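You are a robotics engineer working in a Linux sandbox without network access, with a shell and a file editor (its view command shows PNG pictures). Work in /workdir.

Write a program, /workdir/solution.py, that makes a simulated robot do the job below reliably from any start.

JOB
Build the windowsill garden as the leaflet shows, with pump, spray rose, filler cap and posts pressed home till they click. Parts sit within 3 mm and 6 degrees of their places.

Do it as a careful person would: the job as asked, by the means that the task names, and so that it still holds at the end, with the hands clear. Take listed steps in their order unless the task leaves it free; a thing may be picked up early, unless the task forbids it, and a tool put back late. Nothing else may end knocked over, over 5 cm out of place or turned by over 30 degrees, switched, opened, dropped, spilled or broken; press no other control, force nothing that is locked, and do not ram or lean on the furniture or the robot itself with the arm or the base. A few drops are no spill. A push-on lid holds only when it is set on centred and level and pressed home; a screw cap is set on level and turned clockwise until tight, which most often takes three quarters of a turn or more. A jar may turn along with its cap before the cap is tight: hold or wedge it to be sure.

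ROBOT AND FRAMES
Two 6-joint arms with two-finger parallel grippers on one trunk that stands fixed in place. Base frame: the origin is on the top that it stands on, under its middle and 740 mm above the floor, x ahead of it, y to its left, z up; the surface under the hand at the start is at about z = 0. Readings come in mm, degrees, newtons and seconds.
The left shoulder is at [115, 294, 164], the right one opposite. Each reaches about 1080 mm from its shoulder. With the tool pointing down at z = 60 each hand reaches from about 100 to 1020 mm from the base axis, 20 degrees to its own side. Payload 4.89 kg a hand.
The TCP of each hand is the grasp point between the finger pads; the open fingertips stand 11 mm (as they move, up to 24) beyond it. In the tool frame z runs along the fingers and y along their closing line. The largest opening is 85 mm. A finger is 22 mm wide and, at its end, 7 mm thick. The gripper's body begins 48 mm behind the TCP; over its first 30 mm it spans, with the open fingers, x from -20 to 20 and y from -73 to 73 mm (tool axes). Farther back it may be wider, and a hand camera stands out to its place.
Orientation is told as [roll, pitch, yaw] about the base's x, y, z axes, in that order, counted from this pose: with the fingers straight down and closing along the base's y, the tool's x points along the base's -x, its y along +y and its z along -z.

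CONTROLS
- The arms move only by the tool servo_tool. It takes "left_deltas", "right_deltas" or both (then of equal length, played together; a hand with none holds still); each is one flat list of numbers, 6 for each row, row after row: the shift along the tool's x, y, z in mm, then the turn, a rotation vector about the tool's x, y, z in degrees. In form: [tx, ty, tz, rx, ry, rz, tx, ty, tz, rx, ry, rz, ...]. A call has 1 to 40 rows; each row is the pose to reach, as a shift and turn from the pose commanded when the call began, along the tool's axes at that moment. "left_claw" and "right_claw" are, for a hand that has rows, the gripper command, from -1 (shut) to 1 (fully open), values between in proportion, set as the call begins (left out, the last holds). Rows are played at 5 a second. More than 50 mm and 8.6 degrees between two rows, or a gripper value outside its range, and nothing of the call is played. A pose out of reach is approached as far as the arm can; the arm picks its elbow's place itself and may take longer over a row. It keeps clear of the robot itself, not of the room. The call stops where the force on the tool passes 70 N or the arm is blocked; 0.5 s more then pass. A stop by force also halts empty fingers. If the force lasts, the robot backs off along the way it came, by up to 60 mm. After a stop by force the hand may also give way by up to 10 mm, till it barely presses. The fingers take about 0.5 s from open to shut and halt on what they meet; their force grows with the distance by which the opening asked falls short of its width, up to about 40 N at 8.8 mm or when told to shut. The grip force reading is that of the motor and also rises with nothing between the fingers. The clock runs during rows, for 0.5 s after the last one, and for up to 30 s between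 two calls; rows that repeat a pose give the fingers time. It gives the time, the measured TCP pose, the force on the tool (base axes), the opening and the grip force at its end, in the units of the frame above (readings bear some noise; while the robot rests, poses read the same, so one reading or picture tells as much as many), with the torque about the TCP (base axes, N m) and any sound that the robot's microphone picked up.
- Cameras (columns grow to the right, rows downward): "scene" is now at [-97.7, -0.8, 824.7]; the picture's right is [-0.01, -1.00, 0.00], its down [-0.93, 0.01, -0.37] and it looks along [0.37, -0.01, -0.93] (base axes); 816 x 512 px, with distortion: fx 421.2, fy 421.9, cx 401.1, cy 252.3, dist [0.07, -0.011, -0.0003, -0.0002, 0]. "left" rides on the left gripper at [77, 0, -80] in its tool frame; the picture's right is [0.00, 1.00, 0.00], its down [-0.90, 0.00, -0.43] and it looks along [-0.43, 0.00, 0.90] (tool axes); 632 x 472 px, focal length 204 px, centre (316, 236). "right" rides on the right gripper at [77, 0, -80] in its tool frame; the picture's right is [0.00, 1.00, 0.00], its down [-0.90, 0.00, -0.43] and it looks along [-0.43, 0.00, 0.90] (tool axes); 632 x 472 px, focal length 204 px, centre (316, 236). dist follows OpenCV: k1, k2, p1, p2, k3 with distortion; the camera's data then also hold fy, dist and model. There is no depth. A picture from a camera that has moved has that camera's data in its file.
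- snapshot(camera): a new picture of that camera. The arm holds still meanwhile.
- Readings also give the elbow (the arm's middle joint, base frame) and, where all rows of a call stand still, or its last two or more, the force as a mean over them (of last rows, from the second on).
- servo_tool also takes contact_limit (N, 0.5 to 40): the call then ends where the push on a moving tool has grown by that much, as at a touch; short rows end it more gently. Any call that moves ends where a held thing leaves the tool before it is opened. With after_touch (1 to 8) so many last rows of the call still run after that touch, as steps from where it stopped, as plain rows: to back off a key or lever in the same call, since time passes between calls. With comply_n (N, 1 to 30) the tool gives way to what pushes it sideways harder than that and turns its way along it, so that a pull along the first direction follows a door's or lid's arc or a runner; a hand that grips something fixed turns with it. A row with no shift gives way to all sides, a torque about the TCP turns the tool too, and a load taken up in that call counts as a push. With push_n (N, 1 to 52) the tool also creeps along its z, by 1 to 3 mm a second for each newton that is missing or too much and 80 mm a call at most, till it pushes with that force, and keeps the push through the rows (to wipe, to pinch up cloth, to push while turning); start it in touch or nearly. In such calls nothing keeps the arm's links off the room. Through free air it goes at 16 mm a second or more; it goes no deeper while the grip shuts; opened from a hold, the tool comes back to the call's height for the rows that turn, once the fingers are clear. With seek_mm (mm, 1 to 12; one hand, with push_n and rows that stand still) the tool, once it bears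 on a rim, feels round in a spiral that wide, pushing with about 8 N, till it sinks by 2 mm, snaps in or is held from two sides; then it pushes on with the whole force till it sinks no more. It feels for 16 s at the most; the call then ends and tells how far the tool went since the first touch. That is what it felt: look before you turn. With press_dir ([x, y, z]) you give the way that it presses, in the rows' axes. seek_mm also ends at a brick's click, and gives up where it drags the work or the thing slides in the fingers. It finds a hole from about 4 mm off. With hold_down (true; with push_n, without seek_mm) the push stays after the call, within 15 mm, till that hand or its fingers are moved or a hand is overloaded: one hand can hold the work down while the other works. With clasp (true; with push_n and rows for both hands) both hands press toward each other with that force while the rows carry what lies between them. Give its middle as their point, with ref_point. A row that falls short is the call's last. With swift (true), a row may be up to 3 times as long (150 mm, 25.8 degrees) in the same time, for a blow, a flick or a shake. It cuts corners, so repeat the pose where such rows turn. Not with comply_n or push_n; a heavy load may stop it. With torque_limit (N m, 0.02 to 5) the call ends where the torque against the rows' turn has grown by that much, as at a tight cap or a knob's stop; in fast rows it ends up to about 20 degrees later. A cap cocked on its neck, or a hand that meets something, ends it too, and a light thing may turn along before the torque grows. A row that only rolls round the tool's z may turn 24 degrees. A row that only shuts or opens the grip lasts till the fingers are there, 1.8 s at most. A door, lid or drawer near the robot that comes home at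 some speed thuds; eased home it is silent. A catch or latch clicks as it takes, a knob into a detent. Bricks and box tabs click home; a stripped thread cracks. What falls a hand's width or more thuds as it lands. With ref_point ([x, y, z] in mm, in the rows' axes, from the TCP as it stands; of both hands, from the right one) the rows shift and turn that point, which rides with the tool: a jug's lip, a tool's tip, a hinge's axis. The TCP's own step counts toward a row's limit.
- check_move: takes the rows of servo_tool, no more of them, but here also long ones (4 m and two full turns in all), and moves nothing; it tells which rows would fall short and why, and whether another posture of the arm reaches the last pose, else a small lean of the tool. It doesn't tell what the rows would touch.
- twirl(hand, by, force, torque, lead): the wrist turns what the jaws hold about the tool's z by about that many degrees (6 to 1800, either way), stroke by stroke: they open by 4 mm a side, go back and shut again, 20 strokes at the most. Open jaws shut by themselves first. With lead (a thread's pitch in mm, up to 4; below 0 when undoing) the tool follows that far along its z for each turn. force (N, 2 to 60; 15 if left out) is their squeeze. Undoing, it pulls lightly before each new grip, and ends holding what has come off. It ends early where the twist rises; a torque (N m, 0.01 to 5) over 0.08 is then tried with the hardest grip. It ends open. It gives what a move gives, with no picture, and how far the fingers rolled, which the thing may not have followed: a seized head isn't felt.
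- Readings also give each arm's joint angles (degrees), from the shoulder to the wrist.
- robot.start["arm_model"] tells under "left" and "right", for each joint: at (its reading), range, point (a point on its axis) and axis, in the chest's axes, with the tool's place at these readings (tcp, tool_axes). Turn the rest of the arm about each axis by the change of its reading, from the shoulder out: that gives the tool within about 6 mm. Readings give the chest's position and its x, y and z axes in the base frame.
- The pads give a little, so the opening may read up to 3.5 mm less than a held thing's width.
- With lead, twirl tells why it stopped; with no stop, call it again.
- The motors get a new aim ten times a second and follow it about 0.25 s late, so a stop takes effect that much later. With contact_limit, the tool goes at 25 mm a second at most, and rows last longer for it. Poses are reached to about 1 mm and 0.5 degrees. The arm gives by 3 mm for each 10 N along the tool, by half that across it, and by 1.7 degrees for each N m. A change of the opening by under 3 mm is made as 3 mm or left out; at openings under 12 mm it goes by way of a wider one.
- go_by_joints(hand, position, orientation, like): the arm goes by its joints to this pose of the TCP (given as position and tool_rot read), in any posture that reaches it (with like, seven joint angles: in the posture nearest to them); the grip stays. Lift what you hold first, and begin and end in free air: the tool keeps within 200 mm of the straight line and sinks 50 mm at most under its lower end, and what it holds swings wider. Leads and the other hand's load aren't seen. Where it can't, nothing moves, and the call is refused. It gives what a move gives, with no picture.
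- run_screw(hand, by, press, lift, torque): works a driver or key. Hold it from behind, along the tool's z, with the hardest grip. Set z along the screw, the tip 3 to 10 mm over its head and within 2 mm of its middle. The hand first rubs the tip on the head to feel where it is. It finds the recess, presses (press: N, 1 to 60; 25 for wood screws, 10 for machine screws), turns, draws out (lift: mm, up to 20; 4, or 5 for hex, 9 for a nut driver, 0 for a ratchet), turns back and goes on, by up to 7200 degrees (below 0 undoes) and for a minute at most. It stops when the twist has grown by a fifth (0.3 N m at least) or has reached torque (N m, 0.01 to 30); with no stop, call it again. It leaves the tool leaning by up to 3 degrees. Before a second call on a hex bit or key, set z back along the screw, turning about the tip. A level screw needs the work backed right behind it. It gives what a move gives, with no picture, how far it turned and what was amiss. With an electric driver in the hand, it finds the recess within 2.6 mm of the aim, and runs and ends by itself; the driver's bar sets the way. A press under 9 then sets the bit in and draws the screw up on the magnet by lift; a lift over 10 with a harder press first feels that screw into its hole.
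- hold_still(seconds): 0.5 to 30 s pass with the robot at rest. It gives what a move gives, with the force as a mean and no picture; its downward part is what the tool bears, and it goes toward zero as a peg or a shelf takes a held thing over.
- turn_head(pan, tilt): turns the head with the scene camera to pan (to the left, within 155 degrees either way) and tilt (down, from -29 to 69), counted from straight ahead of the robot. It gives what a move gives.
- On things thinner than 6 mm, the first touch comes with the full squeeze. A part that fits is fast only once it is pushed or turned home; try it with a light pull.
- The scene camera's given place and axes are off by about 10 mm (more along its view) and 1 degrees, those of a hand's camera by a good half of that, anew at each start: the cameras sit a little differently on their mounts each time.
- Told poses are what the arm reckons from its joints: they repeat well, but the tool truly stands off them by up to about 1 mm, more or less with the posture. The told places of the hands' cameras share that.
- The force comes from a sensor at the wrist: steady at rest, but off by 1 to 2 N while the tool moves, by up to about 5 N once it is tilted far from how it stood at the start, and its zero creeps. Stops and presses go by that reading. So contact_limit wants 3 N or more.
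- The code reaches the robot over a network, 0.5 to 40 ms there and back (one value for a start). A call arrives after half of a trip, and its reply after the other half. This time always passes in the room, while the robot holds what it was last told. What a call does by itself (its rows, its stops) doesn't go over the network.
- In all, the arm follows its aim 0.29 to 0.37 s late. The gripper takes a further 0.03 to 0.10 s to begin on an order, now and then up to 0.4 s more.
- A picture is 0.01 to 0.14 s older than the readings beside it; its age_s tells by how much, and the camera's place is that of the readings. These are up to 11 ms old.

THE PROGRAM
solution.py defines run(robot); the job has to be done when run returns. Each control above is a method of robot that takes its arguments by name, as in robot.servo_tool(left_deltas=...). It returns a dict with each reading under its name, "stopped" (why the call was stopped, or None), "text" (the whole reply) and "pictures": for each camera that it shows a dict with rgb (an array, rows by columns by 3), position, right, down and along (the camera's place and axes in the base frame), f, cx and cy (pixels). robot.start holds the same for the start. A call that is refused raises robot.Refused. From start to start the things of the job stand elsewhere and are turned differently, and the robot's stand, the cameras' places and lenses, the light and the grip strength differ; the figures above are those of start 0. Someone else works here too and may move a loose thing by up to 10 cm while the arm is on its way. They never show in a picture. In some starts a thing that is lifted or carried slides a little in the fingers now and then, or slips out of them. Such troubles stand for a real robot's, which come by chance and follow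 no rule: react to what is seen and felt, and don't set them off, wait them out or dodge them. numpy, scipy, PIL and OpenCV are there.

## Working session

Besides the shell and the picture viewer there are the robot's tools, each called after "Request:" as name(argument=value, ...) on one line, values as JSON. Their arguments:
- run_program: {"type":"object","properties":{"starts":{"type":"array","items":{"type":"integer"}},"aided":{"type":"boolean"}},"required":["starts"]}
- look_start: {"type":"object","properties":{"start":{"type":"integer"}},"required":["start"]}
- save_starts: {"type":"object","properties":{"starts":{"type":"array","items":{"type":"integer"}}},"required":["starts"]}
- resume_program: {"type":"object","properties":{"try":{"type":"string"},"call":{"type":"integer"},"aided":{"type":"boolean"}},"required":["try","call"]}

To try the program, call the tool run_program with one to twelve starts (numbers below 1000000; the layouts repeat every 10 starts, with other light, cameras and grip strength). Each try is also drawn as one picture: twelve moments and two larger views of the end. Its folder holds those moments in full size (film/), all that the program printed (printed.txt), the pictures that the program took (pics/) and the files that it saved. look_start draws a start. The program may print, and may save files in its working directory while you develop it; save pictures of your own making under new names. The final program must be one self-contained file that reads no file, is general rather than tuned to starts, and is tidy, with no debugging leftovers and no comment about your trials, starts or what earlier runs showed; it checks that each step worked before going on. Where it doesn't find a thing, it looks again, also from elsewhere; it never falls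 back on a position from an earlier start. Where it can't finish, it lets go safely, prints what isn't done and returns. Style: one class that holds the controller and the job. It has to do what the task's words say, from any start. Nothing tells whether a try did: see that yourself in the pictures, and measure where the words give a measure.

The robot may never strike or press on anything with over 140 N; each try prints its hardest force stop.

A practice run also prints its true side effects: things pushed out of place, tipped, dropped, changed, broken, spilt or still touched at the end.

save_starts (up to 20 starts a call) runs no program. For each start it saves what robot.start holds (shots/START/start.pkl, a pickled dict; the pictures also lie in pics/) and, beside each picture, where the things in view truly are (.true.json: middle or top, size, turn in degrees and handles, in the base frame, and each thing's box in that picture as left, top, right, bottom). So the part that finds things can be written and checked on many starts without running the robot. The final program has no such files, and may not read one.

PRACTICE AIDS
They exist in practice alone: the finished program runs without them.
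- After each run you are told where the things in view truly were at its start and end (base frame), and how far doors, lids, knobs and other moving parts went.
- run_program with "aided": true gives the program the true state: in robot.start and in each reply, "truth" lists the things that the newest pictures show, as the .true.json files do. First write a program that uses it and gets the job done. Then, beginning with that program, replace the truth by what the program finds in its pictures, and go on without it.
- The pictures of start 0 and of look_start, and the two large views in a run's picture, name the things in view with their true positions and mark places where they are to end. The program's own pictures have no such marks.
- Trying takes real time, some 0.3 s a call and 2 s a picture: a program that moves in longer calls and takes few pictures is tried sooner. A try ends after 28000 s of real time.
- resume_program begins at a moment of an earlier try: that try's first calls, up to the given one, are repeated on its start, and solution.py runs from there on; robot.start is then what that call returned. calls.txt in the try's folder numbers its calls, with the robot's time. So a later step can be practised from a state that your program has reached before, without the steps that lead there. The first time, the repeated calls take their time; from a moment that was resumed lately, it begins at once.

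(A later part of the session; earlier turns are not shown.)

```bash
cd /workdir && wc -l src/*.py && cat src/70_handle.py
```

```text
    46 src/00_head.py
   111 src/05_math.py
    71 src/07_shapes.py
   129 src/08_parts.py
    20 src/10_class.py
   175 src/20_arm.py
   111 src/30_motion.py
   267 src/40_vision.py
   265 src/45_detect.py
    96 src/50_world.py
   228 src/55_survey.py
   136 src/60_grasp.py
   409 src/70_handle.py
  2064 total

    # ------------------------------------------------------------------ taking and placing

    def look(self, hand):
        """A picture for the work at hand; older ones are dropped, as things may have moved since."""
        self.views = self.views[-2:]
        return self.snap(hand)

    def confirm(self, thing, views, least=PRESENT - 0.06):
        """Fits a loose thing to fresh pictures, and counts it as lost if the last one should show it and doesn't."""
        pose, score = self.settle(views, thing.pose, thing.form, thing)
        if len(views) > 1:
            score = self.settle(views[-1:], pose, thing.form, thing, reaches=(1.5,))[1]
        shown = self.in_sight(views[-1], carry(pose, thing.form.skin), self.screens(views[-1], thing))
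        if score < least and shown.sum() > 8:
            self.lose(thing)
            return False
        thing.pose = pose
        return True

    def check_around(self, view, target):
        """Makes sure of the small parts near a place, and looks for those that have gone missing."""
        for thing in list(self.things):
            if (thing.kind in SMALL_PARTS and thing.seat is None and thing is not self.carried
                    and 1 < norm(thing.pose[:2, 3] - target[:2]) < 150 and self.witnesses([view], thing.pose, thing.form, thing)):
                self.confirm(thing, [view])
        if self.lost():
            places = self.free_places(5, 6)
            self.find_small(places[norm(places[:, :2] - target[:2]) < 220], SMALL_PARTS, False)

    def take(self, thing, plan):
        """Grips and lifts a thing; False if it is not where the plan has it."""
        hand, opening, to_tool = plan.hand, plan.width + PLAY, inverse(thing.pose) @ plan.tool
        if not (self.make_way(hand, plan.beside) and self.travel(hand, shift(z=plan.hover) @ plan.tool)):
            return False
        self.set_opening(hand, opening)
        self.views = []
        above = self.look(hand)
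        self.check_around(above, thing.pose[:3, 3])
        if not self.confirm(thing, [above]):
            return False
        if thing.kind in ('pump', 'post'):
            self.orient(thing, 2)
        tool = thing.pose @ to_tool
        if (norm(untwist(inverse(plan.tool) @ tool)[3:]) > 40
                or np.isinf(self.effort(hand, tool[None], opening, self.obstacles(thing), plan.beside)[0])):
            return False
        self.glide(hand, shift(z=HOVER - 10) @ tool)
        if not self.glide(hand, tool, 5, contact_limit=4) and self.confirm(thing, [above, self.look(hand)]):
            plan.start, tool = thing.pose, thing.pose @ to_tool
            self.glide(hand, tool, 2)
            self.set_opening(hand, plan.width - SQUEEZE.get(thing.kind, 10))
            if self.holds(plan):
                self.note_grip(thing, plan, self.look(hand))
                self.carried, self.ghosts = thing, self.lost()[::-1]
            else:
                self.set_opening(hand, opening)
                self.lose(thing)
        self.glide(hand, shift(z=12) @ self.aim[hand], 4)
        self.glide(hand, shift(z=HOVER) @ tool, 15)
        return self.carried is not None

    def holds(self, plan):
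        return self.state[plan.hand + '_gripper_force'] > 3 and abs(self.opening(plan.hand) - plan.width) < 3.5

    def note_grip(self, thing, plan, view):
        """Measures how a part sits in the fingers that have just closed on it, and keeps how it looks there."""
        pads, gripped = self.pads(view), view.tool @ plan.held
        # The fingers centre a part only along their closing line.
        left = pads[:3, :3] @ ((thing.pose - gripped)[:3, 3] @ pads[:3, :3] * [1, 0, 1])
        thing.pose = self.fit([view], shift(*left) @ gripped, thing.form, (0.6, 0.3, 0, 0, 0, 0.4), (3, 1.5), [thing], pads)[0]
        plan.held, plan.seen = inverse(view.tool) @ thing.pose, self.trace(view, thing)

    @staticmethod
    def pads(view):
        """The level frame between the fingertips whose y is their closing line."""
        x, y, z = carry(view.tool, [[0, 0, fingertip(view.opening) - 6]])[0]
        return flat_poses(x, y, np.degrees(np.arctan2(-view.tool[0, 1], view.tool[1, 1])), z)

    def check_grip(self, thing, plan, view):
        """Makes sure that a part is still held, and measures how far it has sunk or swung between the fingers."""
        if not self.holds(plan):
            raise InterruptedError('the hand is empty')
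        thing.pose, pads, screens = view.tool @ plan.held, self.pads(view), self.screens(view, thing)

        def support(pose):
            return self.support([self.match_edges(view, pose, plan.seen, 1.5, screens)])

        # Only on a long, level part does the camera tell a swing from a slide.
        swing = 2.0 * (thing.kind in LONG_PARTS)
        guesses = [pads @ shift(z=-sunk) @ turn('y', angle) @ inverse(pads) @ thing.pose
                   for sunk in range(0, 15, 2) for angle in np.arange(-5 * swing, 5 * swing + 1)]
        slid, better = max((self.fit([view], pose, plan.seen, (0.3, 0.2, 2, 0, swing, 0.3), (3, 2, 1.5), [thing], pads)
                            for pose in sorted(guesses, key=support)[-3:]), key=lambda one: one[1])
        moved = np.abs(carry(thing.pose, thing.form.skin) - carry(slid, thing.form.skin))[:, 2].max()
        if moved > 2 and better > support(thing.pose) + 0.1 + 0.008 * min(moved, 15):
            thing.pose, plan.held = slid, inverse(view.tool) @ slid

    def register(self, view, trusted=True):
        """Sets the garden where this arm reckons it by a picture; False if the picture doesn't show it there."""
        base = self.base()
        grounded = shift(z=-self.tank.pose[2, 3]) @ base.pose
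        pose, support = self.fit([view], grounded, base.form, (2, 2, 1, 0, 0, 1), (4, 2.5, 1.5), [base])
        if trusted and support > 0.45:
            self.move_garden(pose)
        return support > 0.45

    def preview(self, thing, plan):
        """Measures the seat of a long part with the empty hand, from the same place above it as the part will be."""
        hand, place, tool = plan.hand, inverse(self.tank.pose) @ plan.end, plan.end @ inverse(plan.held)
        if not (self.make_way(hand, plan.beside) and self.travel(hand, shift(z=plan.hover) @ tool)):
            return False
        self.set_opening(hand, plan.width + PLAY)
        view = self.look(hand)
        if not self.register(view):
            self.seek_garden()
            return False
        plan.end = self.tank.pose @ place
        if thing.kind == 'bar':
            plan.end = self.fit([view], plan.end, POST_TOPS, (1, 1, 0, 0, 0, 0.2), (2.5, 1.5), self.all_of('post'))[0]
        return True

    def line_up(self, thing, plan, high):
        """Takes a fresh picture of a held part and the garden; None if the garden is not where it was.

        Only from high up does the camera see enough of the garden to place it.
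        """
        view, place = self.look(plan.hand), inverse(self.tank.pose) @ plan.end
        self.check_grip(thing, plan, view)
        if thing.kind not in LONG_PARTS and not self.register(view, high):
            return None
        plan.end = self.tank.pose @ place
        return view

    def find_seat(self, view, host, seat):
        """Where a picture shows a seat, going by the edges of its host around it."""
        form, local = SimpleNamespace(**vars(host.form)), inverse(host.seat) @ seat
        form.edges = form.edges[norm(form.edges[:, :2] - local[:2, 3]) < 30]
        return self.fit([view], host.pose, form, (0.7, 0.7, 0, 0, 0, 0), (3, 1.5), [host])[0] @ local

    def carry_to(self, thing, plan):
        """Brings a held thing over the place it is to go."""
        load, blocks = carry(plan.held, thing.form.skin), self.obstacles()
        hovers = np.array([shift(z=height) @ plan.end @ inverse(plan.held) for height in range(25, 200, 5)])
        joints = self.postures(plan.hand, hovers)
        hovers, joints = hovers[np.isfinite(joints).all(1)], joints[np.isfinite(joints).all(1)]
        if not len(hovers):
            return False
        gaps = np.r_[self.arm_gaps(plan.hand, joints, blocks, plan.width, PART_HEIGHT, plan.beside),
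                     self.load_gaps(plan.hand, joints, blocks, load, plan.beside)]
        return self.travel(plan.hand, hovers[(np.minimum(gaps - TRAVEL_MARGIN - 2, 0) ** 2).sum(0).argmin()], load)

    def lower(self, hand, tool, rim):
        """Lowers the hand toward a pose, slowly at the height of a rim and at the end; tells how high it bears.

        What only brushes the rim and slips past it is lowered on.
        """
        self.glide(hand, shift(z=(self.aim[hand] - tool)[2, 3]) @ tool, 3)
        for _ in range(4):
            start = (self.aim[hand] - tool)[2, 3]
            heights = np.r_[start:rim + 4:-4.0, rim + 3:rim - 3:-1.0, rim - 3:3:-3.0, min(3, rim - 3):-BEYOND:-1.0] - start
            if not self.play(hand, [shift(z=height) @ self.aim[hand] for height in heights[heights <= 0]], contact_limit=4):
                break
            if self.load(hand)[2] < BEARING:
                self.glide(hand, shift(z=-2.2) @ self.aim[hand], 1.5)
            if self.load(hand)[2] >= BEARING:
                break
        return (self.tool(hand) - tool)[2, 3]

    def press(self, hand, force, lowest):
        """Pushes down in short steps till something snaps in, or that force or height is reached."""
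        for _ in range(20):
            if self.snapped() or self.load(hand)[2] > force or self.tool(hand)[2, 3] < lowest:
                break
            if self.glide(hand, shift(z=-2) @ self.aim[hand], 1.1):
                break

    def snapped(self):
        return 'snap' in self.heard or 'click' in self.heard

    def let_go(self, thing, plan):
        hand = plan.hand
        self.glide(hand, shift(z=max((self.tool(hand) - self.aim[hand])[2, 3] - 0.5, 0)) @ self.aim[hand], 3)
        thing.pose, self.carried = self.tool(hand) @ plan.held, None
        self.set_opening(hand, plan.width + RELEASE)
        self.glide(hand, shift(z=20) @ self.aim[hand], 7)
        self.glide(hand, shift(z=HOVER - 35) @ self.aim[hand])

    def set_down(self, thing, plan, anyway=False):
        """Sets a held thing down for a new grip, unless something is seen or felt to be in the way.

        What may then roll or topple counts as lost, so that it is looked at anew.
        """
        view = self.look(plan.hand)
        self.check_around(view, plan.end[:3, 3])
        self.check_grip(thing, plan, view)
        tool = plan.end @ inverse(plan.held)
        if anyway or distance_to_blocks(carry(plan.end, thing.form.skin), self.solids(thing)).min() > 15:
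            landed = self.lower(plan.hand, tool, 8) < 12
            if landed or anyway:
                self.let_go(thing, plan)
                thing.pose = shift(*(thing.pose - plan.end)[:2, 3]) @ plan.end
                if not landed or thing.form.round and abs(thing.pose[2, 2]) < 0.9:
                    self.lose(thing)
        return self.carried is None

    def put_back(self, thing, plan):
        """Sets a held thing down where it was taken from, else at a free place, else right below the hand."""
        self.glide(plan.hand, shift(z=ENTRY[thing.kind][0] + 75) @ self.aim[plan.hand], 8)
        goal = self.spots(thing, thing.form.stances[1] if thing.kind == 'post' else plan.start)
        goal.ends, goal.costs = np.r_[[plan.start], goal.ends], np.r_[0, goal.costs]
        costs = self.putting(plan, plan.hand, goal, self.obstacles(), plan.beside)
        for index in costs.argsort()[:3]:
            plan.end = goal.ends[index]
            if np.isfinite(costs[index]) and self.carry_to(thing, plan):
                break
        else:
            here = self.tool(plan.hand) @ plan.held
            plan.end = shift(z=-carry(here, thing.form.skin)[:, 2].min()) @ here
        self.set_down(thing, plan, True)

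    def push_on(self, hand, thing, force, drawn=np.zeros(3)):
        """Pushes on a part's top with the fingers shut, and may draw it along; tells how high above that top they bear."""
        rims = carry(thing.pose, thing.form.edges[:, :3])
        top = shift(*rims[rims[:, 2] > rims[:, 2].max() - 1, :2].mean(0), self.blocks_of(thing.kind, thing.pose)[:, 7].max())
        tools = turn('z', heading(self.aim[hand]) + np.arange(0, 360, 15)) @ DOWNWARD @ shift(z=-fingertip(0))
        tools = top @ np.r_[tools, twist(np.r_[drawn / 10, np.cross(UP, drawn) / 5]) @ tools]
        costs = sum(self.effort(hand, poses, 0, self.obstacles(thing), self.joints(self.other(hand)))
                    for poses in (tools, shift(*drawn) @ tools)) / 2
        tool = tools[(costs + norm(tools[:, :3, 0] - self.aim[hand][:3, 0])).argmin()]
        self.set_opening(hand, 0)
        if np.isinf(costs.min()) or not self.travel(hand, shift(z=70) @ tool):
            return np.inf
        before, view = thing.pose, self.look(hand)
        if not (self.confirm(thing, [view]) if thing.seat is None else self.register(view)):
            return np.inf
        tool = thing.pose @ inverse(before) @ tool
        height = self.lower(hand, tool, 5)
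        if height < 9:
            self.press(hand, force, tool[2, 3] - BEYOND)
            if drawn.any():
                tool = shift(*drawn) @ tool
                self.play(hand, [shift(*drawn * k / 4 + max(2 * k - 4, 0) * UP) @ self.aim[hand] for k in range(1, 5)])
        self.glide(hand, shift(z=max(height, 0) + 10) @ tool, 5)
        self.glide(hand, shift(z=70) @ tool)
        return height

    def drag(self, thing):
        """Draws or rolls a part that the fingers can't get round away from what stands beside it."""
        middle, blocks = carry(thing.pose, [thing.form.middle])[0], self.solids(thing)
        ways = circle(DRAG, 0)[:, :3]
        gaps = distance_to_blocks(middle + np.multiply.outer([0.3, 1, 2], ways), blocks[blocks[:, 7] > middle[2]]).min(2)
        for hand in HANDS[::1 if middle[1] > 0 else -1]:
            if self.make_way(hand) and self.push_on(hand, thing, 0, ways[gaps.clip(1, 80).prod(0).argmax()]) < np.inf:
                break
        self.lose(thing)

    def lid_on_top(self, dome, plan):
        """Feels which way up a dome stands that has fallen, as its clear lid can't be seen."""
        height = self.push_on(plan.hand, dome, 0) if self.make_way(plan.hand, plan.beside) else np.inf
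        dome.fallen = np.isinf(height) and plan.setbacks < 3
        if height < 1.5 - BEYOND:
            dome.pose = dome.pose @ dome.form.stances[2]
        return 1.5 - BEYOND < height < BEYOND

    def verify(self, thing, plan, height):
        """Whether pictures show a part down in its seat, and in the middle of it; it was let go that much higher."""
        views = [self.look(plan.hand)]
        self.register(views[0])
        for _ in range(3):
            fits = [self.fit(views, shift(z=z) @ thing.pose, thing.form, (0.7, 0.7, 0.5, 0, 0, 0), (2.5, 1.5), [thing])
                    for z in np.arange(0, max(height, 1), 4)]
            thing.pose, support = max(fits, key=lambda one: one[1] + 0.1 * (one is fits[0]))
            if support > PRESENT:
                aside = norm((thing.pose - self.tank.pose @ thing.seat)[:2, 3]) * (thing.kind in LOOSE_FITS)
                return thing.pose is fits[0][0] and aside < 2.0 + 0.3 * plan.setbacks
            thing.pose, views = fits[0][0], [self.look_at(self.on_top(thing.pose[:3, 3]), 220) or views[0]]
        self.lose(thing)
        return False

    def catches(self, hand, tool):
        """Lowers a long part to a pose just past a rim; tells whether an end of it bears there."""
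        torque = np.array(self.state[hand + '_ft_torque'])
        self.glide(hand, shift(z=(self.aim[hand] - tool)[2, 3]) @ tool, 3)
        self.glide(hand, tool, 1.5)
        self.call('hold_still', seconds=0.5)
        return self.load(hand)[2] > 4 or norm((self.state[hand + '_ft_torque'] - torque)[:2]) > 0.3

    @staticmethod
    def next_probe(touches):
        """The likeliest place of a seat: not where a part has landed on its rim, but near where it got deeper."""
        chance, highest = -norm(PROBES / DOUBT) ** 2 / 2, max([height for _, height in touches], default=0)
        for place, height in touches:
            squared = norm(PROBES - place) ** 2
            chance += np.log(1 - 0.8 * np.exp(-2 * squared)) - squared / 4.5 * (0 < height < highest - 1.2)
        return PROBES[chance.argmax()]

    def insert(self, thing, plan, host, seat):
        """Lines a held part up with its seat and lowers it in; where it lands on a rim, it is tried a little aside."""
        hand, long, (entry, slack) = plan.hand, thing.kind in LONG_PARTS, ENTRY[thing.kind]
        self.heard, touches = '', []
        for index in range(17):
            view = self.line_up(thing, plan, index == 0)
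            if view is None:
                return False
            if index < 2 and not long and host.kind != 'deck':
                plan.end = self.find_seat(view, host, seat)
                if thing.kind in LOOSE_FITS:
                    plan.end[:2, 3] = (plan.end + self.tank.pose @ seat)[:2, 3] / 2
            centred, axes = plan.end @ inverse(plan.held), self.pads(view)[:2, :2]
            tool = shift(*axes @ self.next_probe(touches)) @ centred
            if index < 2:
                self.glide(hand, shift(z=entry + (25, 7)[index]) @ tool, 5, contact_limit=5)
                continue
            height = entry if long and self.catches(hand, shift(z=entry - 4) @ tool) else self.lower(hand, tool, entry)
            if 1 - BEYOND < height < slack:
                break
            touches.append(((self.tool(hand) - centred)[:2, 3] @ axes, height))
            self.glide(hand, shift(z=max(entry, height) + 6) @ tool, 4)
            if height > entry + 20:
                return False
        else:
            return False
        if thing.kind in CLICKING:
            self.press(hand, 28, tool[2, 3] - 2.5)
        self.let_go(thing, plan)
        thing.seat, thing.pose = seat, plan.end
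        if thing.kind in CLICKING and not self.snapped():
            self.push_on(hand, thing, 52)
        if not (self.snapped() if thing.kind in CLICKING else self.verify(thing, plan, height)):
            thing.seat = None
        return thing.seat is not None

    def recover(self, hand):
        """After a part has left the fingers: counts it as lost below the hand, and lifts the hand clear."""
        thing, self.carried = self.carried, None
        thing.pose = shift(*self.tool(hand)[:2, 3]) @ turn('z', heading(thing.pose))
        self.lose(thing)
        self.glide(hand, shift(z=max(170 - self.tool(hand)[2, 3], 30)) @ self.aim[hand])
        self.set_opening(hand, FULL_OPENING)
        self.views = []

    def options(self, kind, seat, setbacks):
        """Plans, each with its thing, that take a part toward its seat or else move something out of the way."""
        loose = [thing for thing in self.things if thing.kind in GRIPS and thing.seat is None]
        blocking = [thing for thing in loose
                    if distance_to_blocks(carry(thing.pose, thing.form.skin), self.blocks_of(kind, seat)).min() < 8]
        wanted = blocking or [thing for thing in loose if thing.kind == kind]
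        plans = [(self.choose(thing, seat if thing.kind == kind else None, setbacks), thing) for thing in wanted]
        if wanted and not any(plan for plan, _ in plans):
            places = np.array([thing.pose[:2, 3] for thing in wanted] + [seat[:2, 3]])
            plans = [(self.choose(thing, None, setbacks), thing) for thing in loose
                     if thing.kind in SMALL_PARTS and norm(places - thing.pose[:2, 3]).min() < 110]
        return [(plan, thing) for plan, thing in plans if plan]

    def attempt(self, thing, plan, host):
        """Carries a plan out, and leaves the hand empty; tells whether all went as planned."""
        seat = inverse(self.tank.pose) @ plan.end
        # From higher up the camera sees both ends of the bar.
        plan.hover = HOVER + 45 * (plan.seated and thing.kind == 'bar')
        if plan.seated and thing.kind == 'dome' and thing.fallen and not self.lid_on_top(thing, plan):
            return False
        if plan.seated and thing.kind in LONG_PARTS and not self.preview(thing, plan) or not self.take(thing, plan):
            return False
        arrived = self.carry_to(thing, plan)
        if arrived and (self.insert(thing, plan, host, seat) if plan.seated else self.set_down(thing, plan)):
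            return True
        if self.carried:
            self.put_back(thing, plan)
            if arrived and plan.seated:
                self.seek_garden()
                for doubted in [other for other in self.things if other.fallen and other.seat is None]:
                    self.lose(doubted)
        return False

    def install(self, kind, host_kind, place):
        """One step of the leaflet; tells whether it was done."""
        setbacks = 0
        for _ in range(18):
            if self.missing(kind):
                self.seek(kind)
            seat = self.tank.pose @ shift(*place)
            host = min((thing for thing in self.all_of(host_kind) if thing.seat is not None),
                       key=lambda thing: norm(thing.pose[:3, 3] - seat[:3, 3]))
            plan, thing = min(self.options(kind, seat, setbacks), key=lambda option: option[0].cost, default=(None, None))
            if plan is None:
                setbacks += 2
                for thing in [thing for thing in self.all_of(kind) if thing.seat is None][:1]:
                    self.drag(thing)
            else:
                try:
                    setbacks += not self.attempt(thing, plan, host)
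                except InterruptedError:
                    self.recover(plan.hand)
                if thing.seat is not None:
                    return True
            if setbacks > 9:
                break
        return False

    def build(self):
        """Does the job, draws the hands back and prints what is left undone."""
        steps = list(STEPS)
        if self.survey():
            while steps and self.install(*steps[0]):
                del steps[0]
        for hand in HANDS:
            self.park(hand)
        print('Not done: ' + ', '.join(step[0] for step in steps) if steps else 'The garden is built.')
```

```bash
cd /workdir && cat src/20_arm.py src/30_motion.py
```

```text
    # ------------------------------------------------------------------ arm model

    @staticmethod
    def mirror(hand):
        return np.diag([1.0, 1.0 if hand == 'right' else -1.0, 1.0, 1.0])

    def links(self, hand, joints):
        """The poses of shoulder, upper arm, forearm, wrist and tool for a stack of joint angles."""
        q = np.atleast_2d(joints).T
        shoulder = shift(*SHOULDER) @ turn('z', q[0])
        upper = shoulder @ turn('y', q[1])
        fore = upper @ shift(z=UPPER_ARM) @ turn('y', q[2])
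        wrist = fore @ shift(0, WRIST_SIDE, FOREARM) @ turn('y', -q[3])
        tool = wrist @ shift(WRIST_LINK) @ turn('x', 90 - q[4]) @ turn('z', -q[5]) @ DOWNWARD @ shift(z=HAND_LENGTH)
        side = self.mirror(hand)
        return [side @ shoulder, side @ upper, side @ fore, side @ wrist, side @ tool @ side]

    def postures(self, hand, poses):
        """The joint angles that put the tool at each pose; NaN where it is out of reach."""
        side = self.mirror(hand)
        poses = side @ np.reshape(poses, (-1, 4, 4)) @ side
        centre = poses[:, :3, 3] - HAND_LENGTH * poses[:, :3, 2] - SHOULDER
        with np.errstate(invalid='ignore'):
            radial = np.sqrt(centre[:, 0] ** 2 + centre[:, 1] ** 2 - WRIST_SIDE ** 2)
            pan = np.degrees(np.arctan2(centre[:, 1], centre[:, 0]) - np.arctan2(WRIST_SIDE, radial))
            rest = turn('z', -pan) @ poses @ DOWNWARD
            pitch = np.arctan2(rest[:, 0, 2], rest[:, 2, 2])
            out, up = radial - WRIST_LINK * np.cos(pitch), centre[:, 2] + WRIST_LINK * np.sin(pitch)
            elbow = np.arccos((out ** 2 + up ** 2 - UPPER_ARM ** 2 - FOREARM ** 2) / (2 * UPPER_ARM * FOREARM))
            lift = np.arctan2(out, up) - np.arctan2(FOREARM * np.sin(elbow), UPPER_ARM + FOREARM * np.cos(elbow))
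            joints = np.degrees(np.stack([np.radians(wrap(pan)), lift, elbow, lift + elbow - pitch,
                                          np.arccos(np.clip(-rest[:, 1, 2], -1, 1)),
                                          -np.arctan2(rest[:, 1, 0], rest[:, 1, 1])], 1))
            joints[~((joints >= JOINT_LOW) & (joints <= JOINT_HIGH)).all(1) | (radial < 40)] = np.nan
        return joints

    @staticmethod
    def hand_balls(opening):
        """Balls that cover the fingers, the gripper's body and the camera, in the tool frame."""
        tip, inner = fingertip(opening), opening / 2
        finger = np.r_[balls([-7.5, inner + 3.5, tip - 3.5], [7.5, inner + 3.5, tip - 3.5], 3.8, 3),
                       balls([-4.5, inner + 6.5, tip - 13], [-4.5, inner + 6.5, tip - 35], 7, 3),
                       balls([4.5, inner + 6.5, tip - 13], [4.5, inner + 6.5, tip - 35], 7, 3),
                       [[0, inner + 16, tip - 54, 16], [0, 52, -72, 21], [0, 18, -72, 24]]]
        body = np.r_[balls([0, 0, -115], [0, 0, -185], 42, 3), [[-42, 0, -105, 28], [81, 0, -100, 22], [52, 0, -114, 14]]]
        return np.r_[finger, finger * [1, -1, 1, 1], body]

    def arm_balls(self, hand, joints, opening=FULL_OPENING):
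        """Centres and radii of the balls that cover shoulder, upper arm, forearm, wrist and hand."""
        covers = [np.r_[balls([0, 0, -90], [0, 0, 0], 66, 3), balls([0, 50, 0], [0, 160, 0], 62, 3)],
                  np.r_[balls([0, 138, 60], [0, 138, 365], 52, 7), balls([0, 25, 425], [0, 165, 425], 60, 3)],
                  np.r_[[[0, 7, 55, 54]], balls([0, 7, 105], [0, 7, 345], 43, 6)],
                  np.r_[balls([0, -140, 0], [0, -45, 0], 43, 3), balls([-20, 0, 0], [105, 0, 0], 44, 4)],
                  np.r_[self.hand_balls(opening), balls([0, 0, -220], [0, 0, -260], 43, 2)]]
        return [(carry(link, cover[:, :3]), cover[:, 3]) for link, cover in zip(self.links(hand, joints), covers)]

    def arm_gaps(self, hand, joints, blocks, opening=FULL_OPENING, floor=0.0, beside=PARKED):
        """For each set of joint angles, the gaps to the robot itself, from links and fingers to the blocks, and to the floor.

        beside is the posture of the other arm.
        """
        shoulder, upper, fore, wrist, tool = self.arm_balls(hand, joints, opening)
        centres, radii = joined([upper, fore, wrist, tool])
        # The links get more room than the fingers.
        radii = radii + np.where(radii > 30, 10.0, 0.0)
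        own = [gap_between(*outer, *inner) - (18 if outer is tool else 6) for outer, inner in
               ((tool, fore), (tool, upper), (tool, shoulder), (wrist, upper), (wrist, shoulder), (fore, shoulder))]
        own += [gap_between(centres, radii, *joined(self.arm_balls(self.other(hand), beside))) - 25,
                (distance_to_blocks(shoulder[0][:, -1], blocks) - shoulder[1][-1]).min(-1)]
        around = distance_to_blocks(centres, blocks).min(-1) - radii
        return np.array([np.min(own, 0), around[:, radii > 30].min(1), around[:, radii <= 30].min(1),
                         (centres[..., 2] - radii).min(-1) - floor])

    def clearance(self, *arguments, **options):
        return self.arm_gaps(*arguments, **options).min(0)

    def load_gaps(self, hand, joints, blocks, load, beside):
        """The gaps from the points of a held thing to the arms, to the blocks, and to the height of the loose parts.

        The gap to the blocks is also given for the case that the thing sinks and swings in the fingers.
        """
        tools = self.links(hand, joints)[-1]
        points = carry(tools, load)
        sunk = points - (8 + 0.15 * norm(points[..., :2] - tools[:, None, :2, 3]))[..., None] * UP
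        arms = [gap_between(points, np.zeros(len(load)), *joined(parts))
                for parts in (self.arm_balls(hand, joints)[:3], self.arm_balls(self.other(hand), beside))]
        around = [distance_to_blocks(some, blocks).min(axis=(1, 2)) - 4 for some in (points, sunk)]
        return np.array([np.min(arms, 0) - 15, *around, points[..., 2].min(1) - PART_HEIGHT])

    # ------------------------------------------------------------------ planning

    @staticmethod
    def between(start, end, step=2.0):
        count = int(np.abs((end - start) * JOINT_WEIGHT).max() / step) + 2
        return np.linspace(start, end, count)

    def at_height(self, hand, joints, low, high=np.inf):
        """The posture with the tool brought between two heights, drawn in toward the shoulder if need be."""
        pose = self.links(hand, joints)[-1][0]
        inward = carry(self.mirror(hand), [SHOULDER])[0, :2] - pose[:2, 3]
        rise = np.clip(pose[2, 3], low, high) - pose[2, 3]
        found = self.postures(hand, [shift(*inward * drawn / norm(inward), rise) @ pose for drawn in (0, 40, 90, 160)])
        return np.r_[found[np.isfinite(found).all(1)], [joints]][0]

    def plan(self, hand, goal, load):
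        """Corner points of a clear way through joint space, or None. A load stays low and over the table if it can."""
        start, beside, blocks = self.joints(hand), self.joints(self.other(hand)), self.obstacles()

        def gaps(joints):
            found = self.arm_gaps(hand, joints, blocks, self.opening(hand), PART_HEIGHT, beside)
            return found if load is None else np.r_[found, self.load_gaps(hand, joints, blocks, load, beside)]

        def free(a, b):
            way = self.between(a, b, 1.0)
            # A gap that is narrow at an end has to widen from there on; one to the robot itself may do so slowly.
            needed, widening = TRAVEL_MARGIN, np.resize([0.2, 1, 1, 1], ends.shape[1])
            for end, gap in zip((start, goal), ends):
                needed = np.minimum(needed, gap - 0.5 + np.outer(np.abs((way - end) * JOINT_WEIGHT).max(1), widening))
            slopes = np.radians(np.cumsum(way[:, 1:4] * [1, 1, -1], 1))
            if (np.sin(slopes) @ [UPPER_ARM, FOREARM, WRIST_LINK]).min() < 35:
                return False
            if np.isfinite(ceiling):
                track = carry(inverse(self.table.pose), self.links(hand, way)[-1][:, :3, 3])
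                if (np.abs(track) > [*TABLE + 10, ceiling]).any():
                    return False
            return all((gaps(way[k::4]).T >= needed[k::4]).all() for k in range(min(4, len(way))))

        if self.clearance(hand, goal, blocks, self.opening(hand), beside=beside)[0] < 0:
            return None
        ends, level = gaps([start, goal]).T, self.links(hand, [start, goal])[-1][:, 2, 3].max(initial=170)
        for ceiling in [level + 70] * (load is not None) + [np.inf]:
            for height in (-np.inf, 130, 170, 220, 280, 350, 430, 520):
                way = [start, self.at_height(hand, start, height), self.at_height(hand, goal, height), goal]
                if all(free(a, b) for a, b in zip(way, way[1:])):
                    return self.straighten(way, free)
            way = self.explore(hand, start, goal, free, ceiling)
            if way:
                return self.straighten(way, free)
        return None

    def explore(self, hand, start, goal, free, ceiling):
        """Grows a tree of free moves from each end until the two meet; the way the arm came is tried first."""
        trees = [[[start]], [[goal]]]
        for tree, root in zip(trees, (start, goal)):
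            # Folded up, the arm can swing past the mast.
            folded = [np.r_[root[0], -33, elbow, elbow - 33, 90, root[5]] for elbow in (135, 110, 85)]
            for aim in [self.at_height(hand, root, height) for height in (130, 220, 350)] + folded + self.trail[hand]:
                tree += [way + [aim] for way in tree if free(way[-1], aim)][:1]
        for attempt in range(1500):
            growing, meeting = trees[::1 - 2 * (attempt % 2)]
            aim = self.random.uniform(JOINT_LOW, JOINT_HIGH)
            if attempt % 4 < 2:
                aim = self.random.normal(growing[self.random.integers(len(growing))][-1], 10 / JOINT_WEIGHT)
            aim[3:5] = self.random.normal([aim[1] + aim[2], 90], 15)
            aim = self.at_height(hand, np.clip(aim, JOINT_LOW, JOINT_HIGH), 120, ceiling - 30)
            for tree in (growing, meeting):
                spans = norm((np.array([way[-1] for way in tree]) - aim) * JOINT_WEIGHT)
                near = tree[spans.argmin()]
                if tree is growing:
                    aim = near[-1] + (aim - near[-1]) * min(1.0, self.random.uniform(5, 35) / spans.min())
                if not free(near[-1], aim):
                    break
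                tree.append(near + [aim])
            else:
                return trees[0][-1] + trees[1][-1][-2::-1]
        return None

    @staticmethod
    def straighten(way, free):
        kept, index = [way[0]], 0
        while index < len(way) - 1:
            index = next(k for k in range(len(way) - 1, index, -1) if k == index + 1 or free(way[index], way[k]))
            kept.append(way[index])
        return kept

    # ------------------------------------------------------------------ readings and motion

    @staticmethod
    def other(hand):
        return 'left' if hand == 'right' else 'right'

    def tool(self, hand):
        pose = shift(*self.state[hand + '_position'])
        pose[:3, :3] = Rotation.from_euler('xyz', self.state[hand + '_tool_rot'], degrees=True).as_matrix()
        return pose @ DOWNWARD

    def joints(self, hand):
        return np.delete(np.array(self.state[hand + '_joint angles'], float), 2)

    def opening(self, hand):
        return float(self.state[hand + '_finger_gap'])

    def force(self, hand):
        return np.array(self.state.get(hand + '_mean force', self.state[hand + '_ft_force']), float)

    def load(self, hand):
        """The force on a hand beyond what it read when it last rested in free air."""
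        return self.force(hand) - self.unloaded[hand]

    def call(self, control, **arguments):
        self.state = getattr(self.robot, control)(**arguments)
        self.heard += self.state.get('heard') or ''

    def rest(self, hand):
        """Lets a hand come to rest in free air."""
        self.call('hold_still', seconds=0.5)
        self.aim[hand], self.unloaded[hand] = self.tool(hand), self.force(hand)

    def play(self, hand, poses, opening=None, **options):
        """Plays tool poses as the rows of servo_tool; tells why it was stopped, or None."""
        if opening is not None:
            options[hand + '_claw'] = float(np.clip(2 * opening / FULL_OPENING - 1, -1, 1))
        while len(poses):
            rows = np.array([untwist(inverse(self.aim[hand]) @ pose) for pose in poses[:40]])
            # Near half a turn the rotation vectors of the rows jump apart, so a new call begins there.
            count = 1 + np.append(norm(np.diff(rows[:, 3:], axis=0)) > 8.3, True).argmax()
            options[hand + '_deltas'] = [round(float(value), 4) for value in rows[:count].ravel()]
            try:
                self.call('servo_tool', **options)
            except self.robot.Refused as refusal:
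                return f'refused: {refusal}'
            self.aim[hand], poses, stopped = poses[count - 1], poses[count:], self.state['stopped']
            if stopped:
                self.aim[hand] = self.tool(hand) @ shift(*-GIVE * (self.load(hand) @ self.tool(hand)[:3, :3]))
                if self.carried and 'left the tool' in stopped:
                    raise InterruptedError(stopped)
                return stopped
            if OUT_OF_REACH in self.state['text']:
                self.rest(hand)
                self.balks[hand].append(self.joints(hand))
                return OUT_OF_REACH
        return None

    def glide(self, hand, goal, step=20.0, **options):
        """Moves the tool along a straight line."""
        start = self.aim[hand]
        move = untwist(inverse(start) @ goal)
        count = int(max(norm(move[:3]) / step, norm(move[3:]) / 5.0)) + 1
        return self.play(hand, [start @ twist(move * k / count) for k in range(1, count + 1)] + [goal], **options)

    def set_opening(self, hand, opening):
        return self.play(hand, [self.aim[hand]] * 3, opening)

    def follow(self, hand, way, pace):
        """Moves along corner points in joint space, easing into each; pace is the longest row in mm."""
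        rows, self.trail[hand] = [], way[-2::-1]
        for start, end in zip(way, way[1:]):
            joints = self.between(start, end, 0.5)
            poses = self.links(hand, joints)[-1]
            steps = np.array([untwist(inverse(a) @ b) for a, b in zip(poses, poses[1:])])
            effort = np.max([norm(steps[:, :3]) / pace, norm(steps[:, 3:]) / 7.0,
                             np.abs(np.diff(joints, axis=0)).max(1) / 9.0], 0)
            done = np.r_[0, np.cumsum(effort)]
            speeds = np.r_[0.35, 0.7, np.ones(max(int(done[-1]) - 1, 0)), 0.7, 0.35]
            shares = np.interp(np.cumsum(speeds) / speeds.sum() * done[-1], done, np.linspace(0, 1, len(done)))
            rows += list(self.links(hand, start + shares[:, None] * (end - start))[-1])
        return self.play(hand, rows + rows[-1:])

    def travel(self, hand, goal, load=None):
        """Takes the tool to a pose on a way that is clear of all that is known."""
        target = self.postures(hand, goal)[0]
        for _ in range(2 if np.isfinite(target).all() else 0):
            way = self.plan(hand, target, load)
            stopped = self.follow(hand, way, 45.0 if load is None else 35.0) if way else OUT_OF_REACH
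            if stopped != OUT_OF_REACH:
                return stopped is None
        return False

    def parked(self, hand, posture=PARKED):
        return np.abs(self.joints(hand) - posture).max() < 3

    def park(self, hand, posture=PARKED):
        return self.parked(hand, posture) or self.travel(hand, self.links(hand, posture)[-1][0])

    def make_way(self, hand, beside=PARKED):
        """Parks the other arm, if need be after this one."""
        return self.park(self.other(hand), beside) or self.park(hand) and self.park(self.other(hand), beside)

    def rise(self, hand):
        """Lifts a hand straight out of surroundings that are not known yet."""
        pose = self.tool(hand)
        inward = carry(self.mirror(hand), [SHOULDER])[0, :2] - pose[:2, 3]
        drawn = inward * max(1 - 560 / norm(inward), 0)
        self.glide(hand, shift(z=max(340 - pose[2, 3], 0)) @ pose, 40)
        self.glide(hand, shift(*drawn, 470 - pose[2, 3]) @ pose, 40)
```

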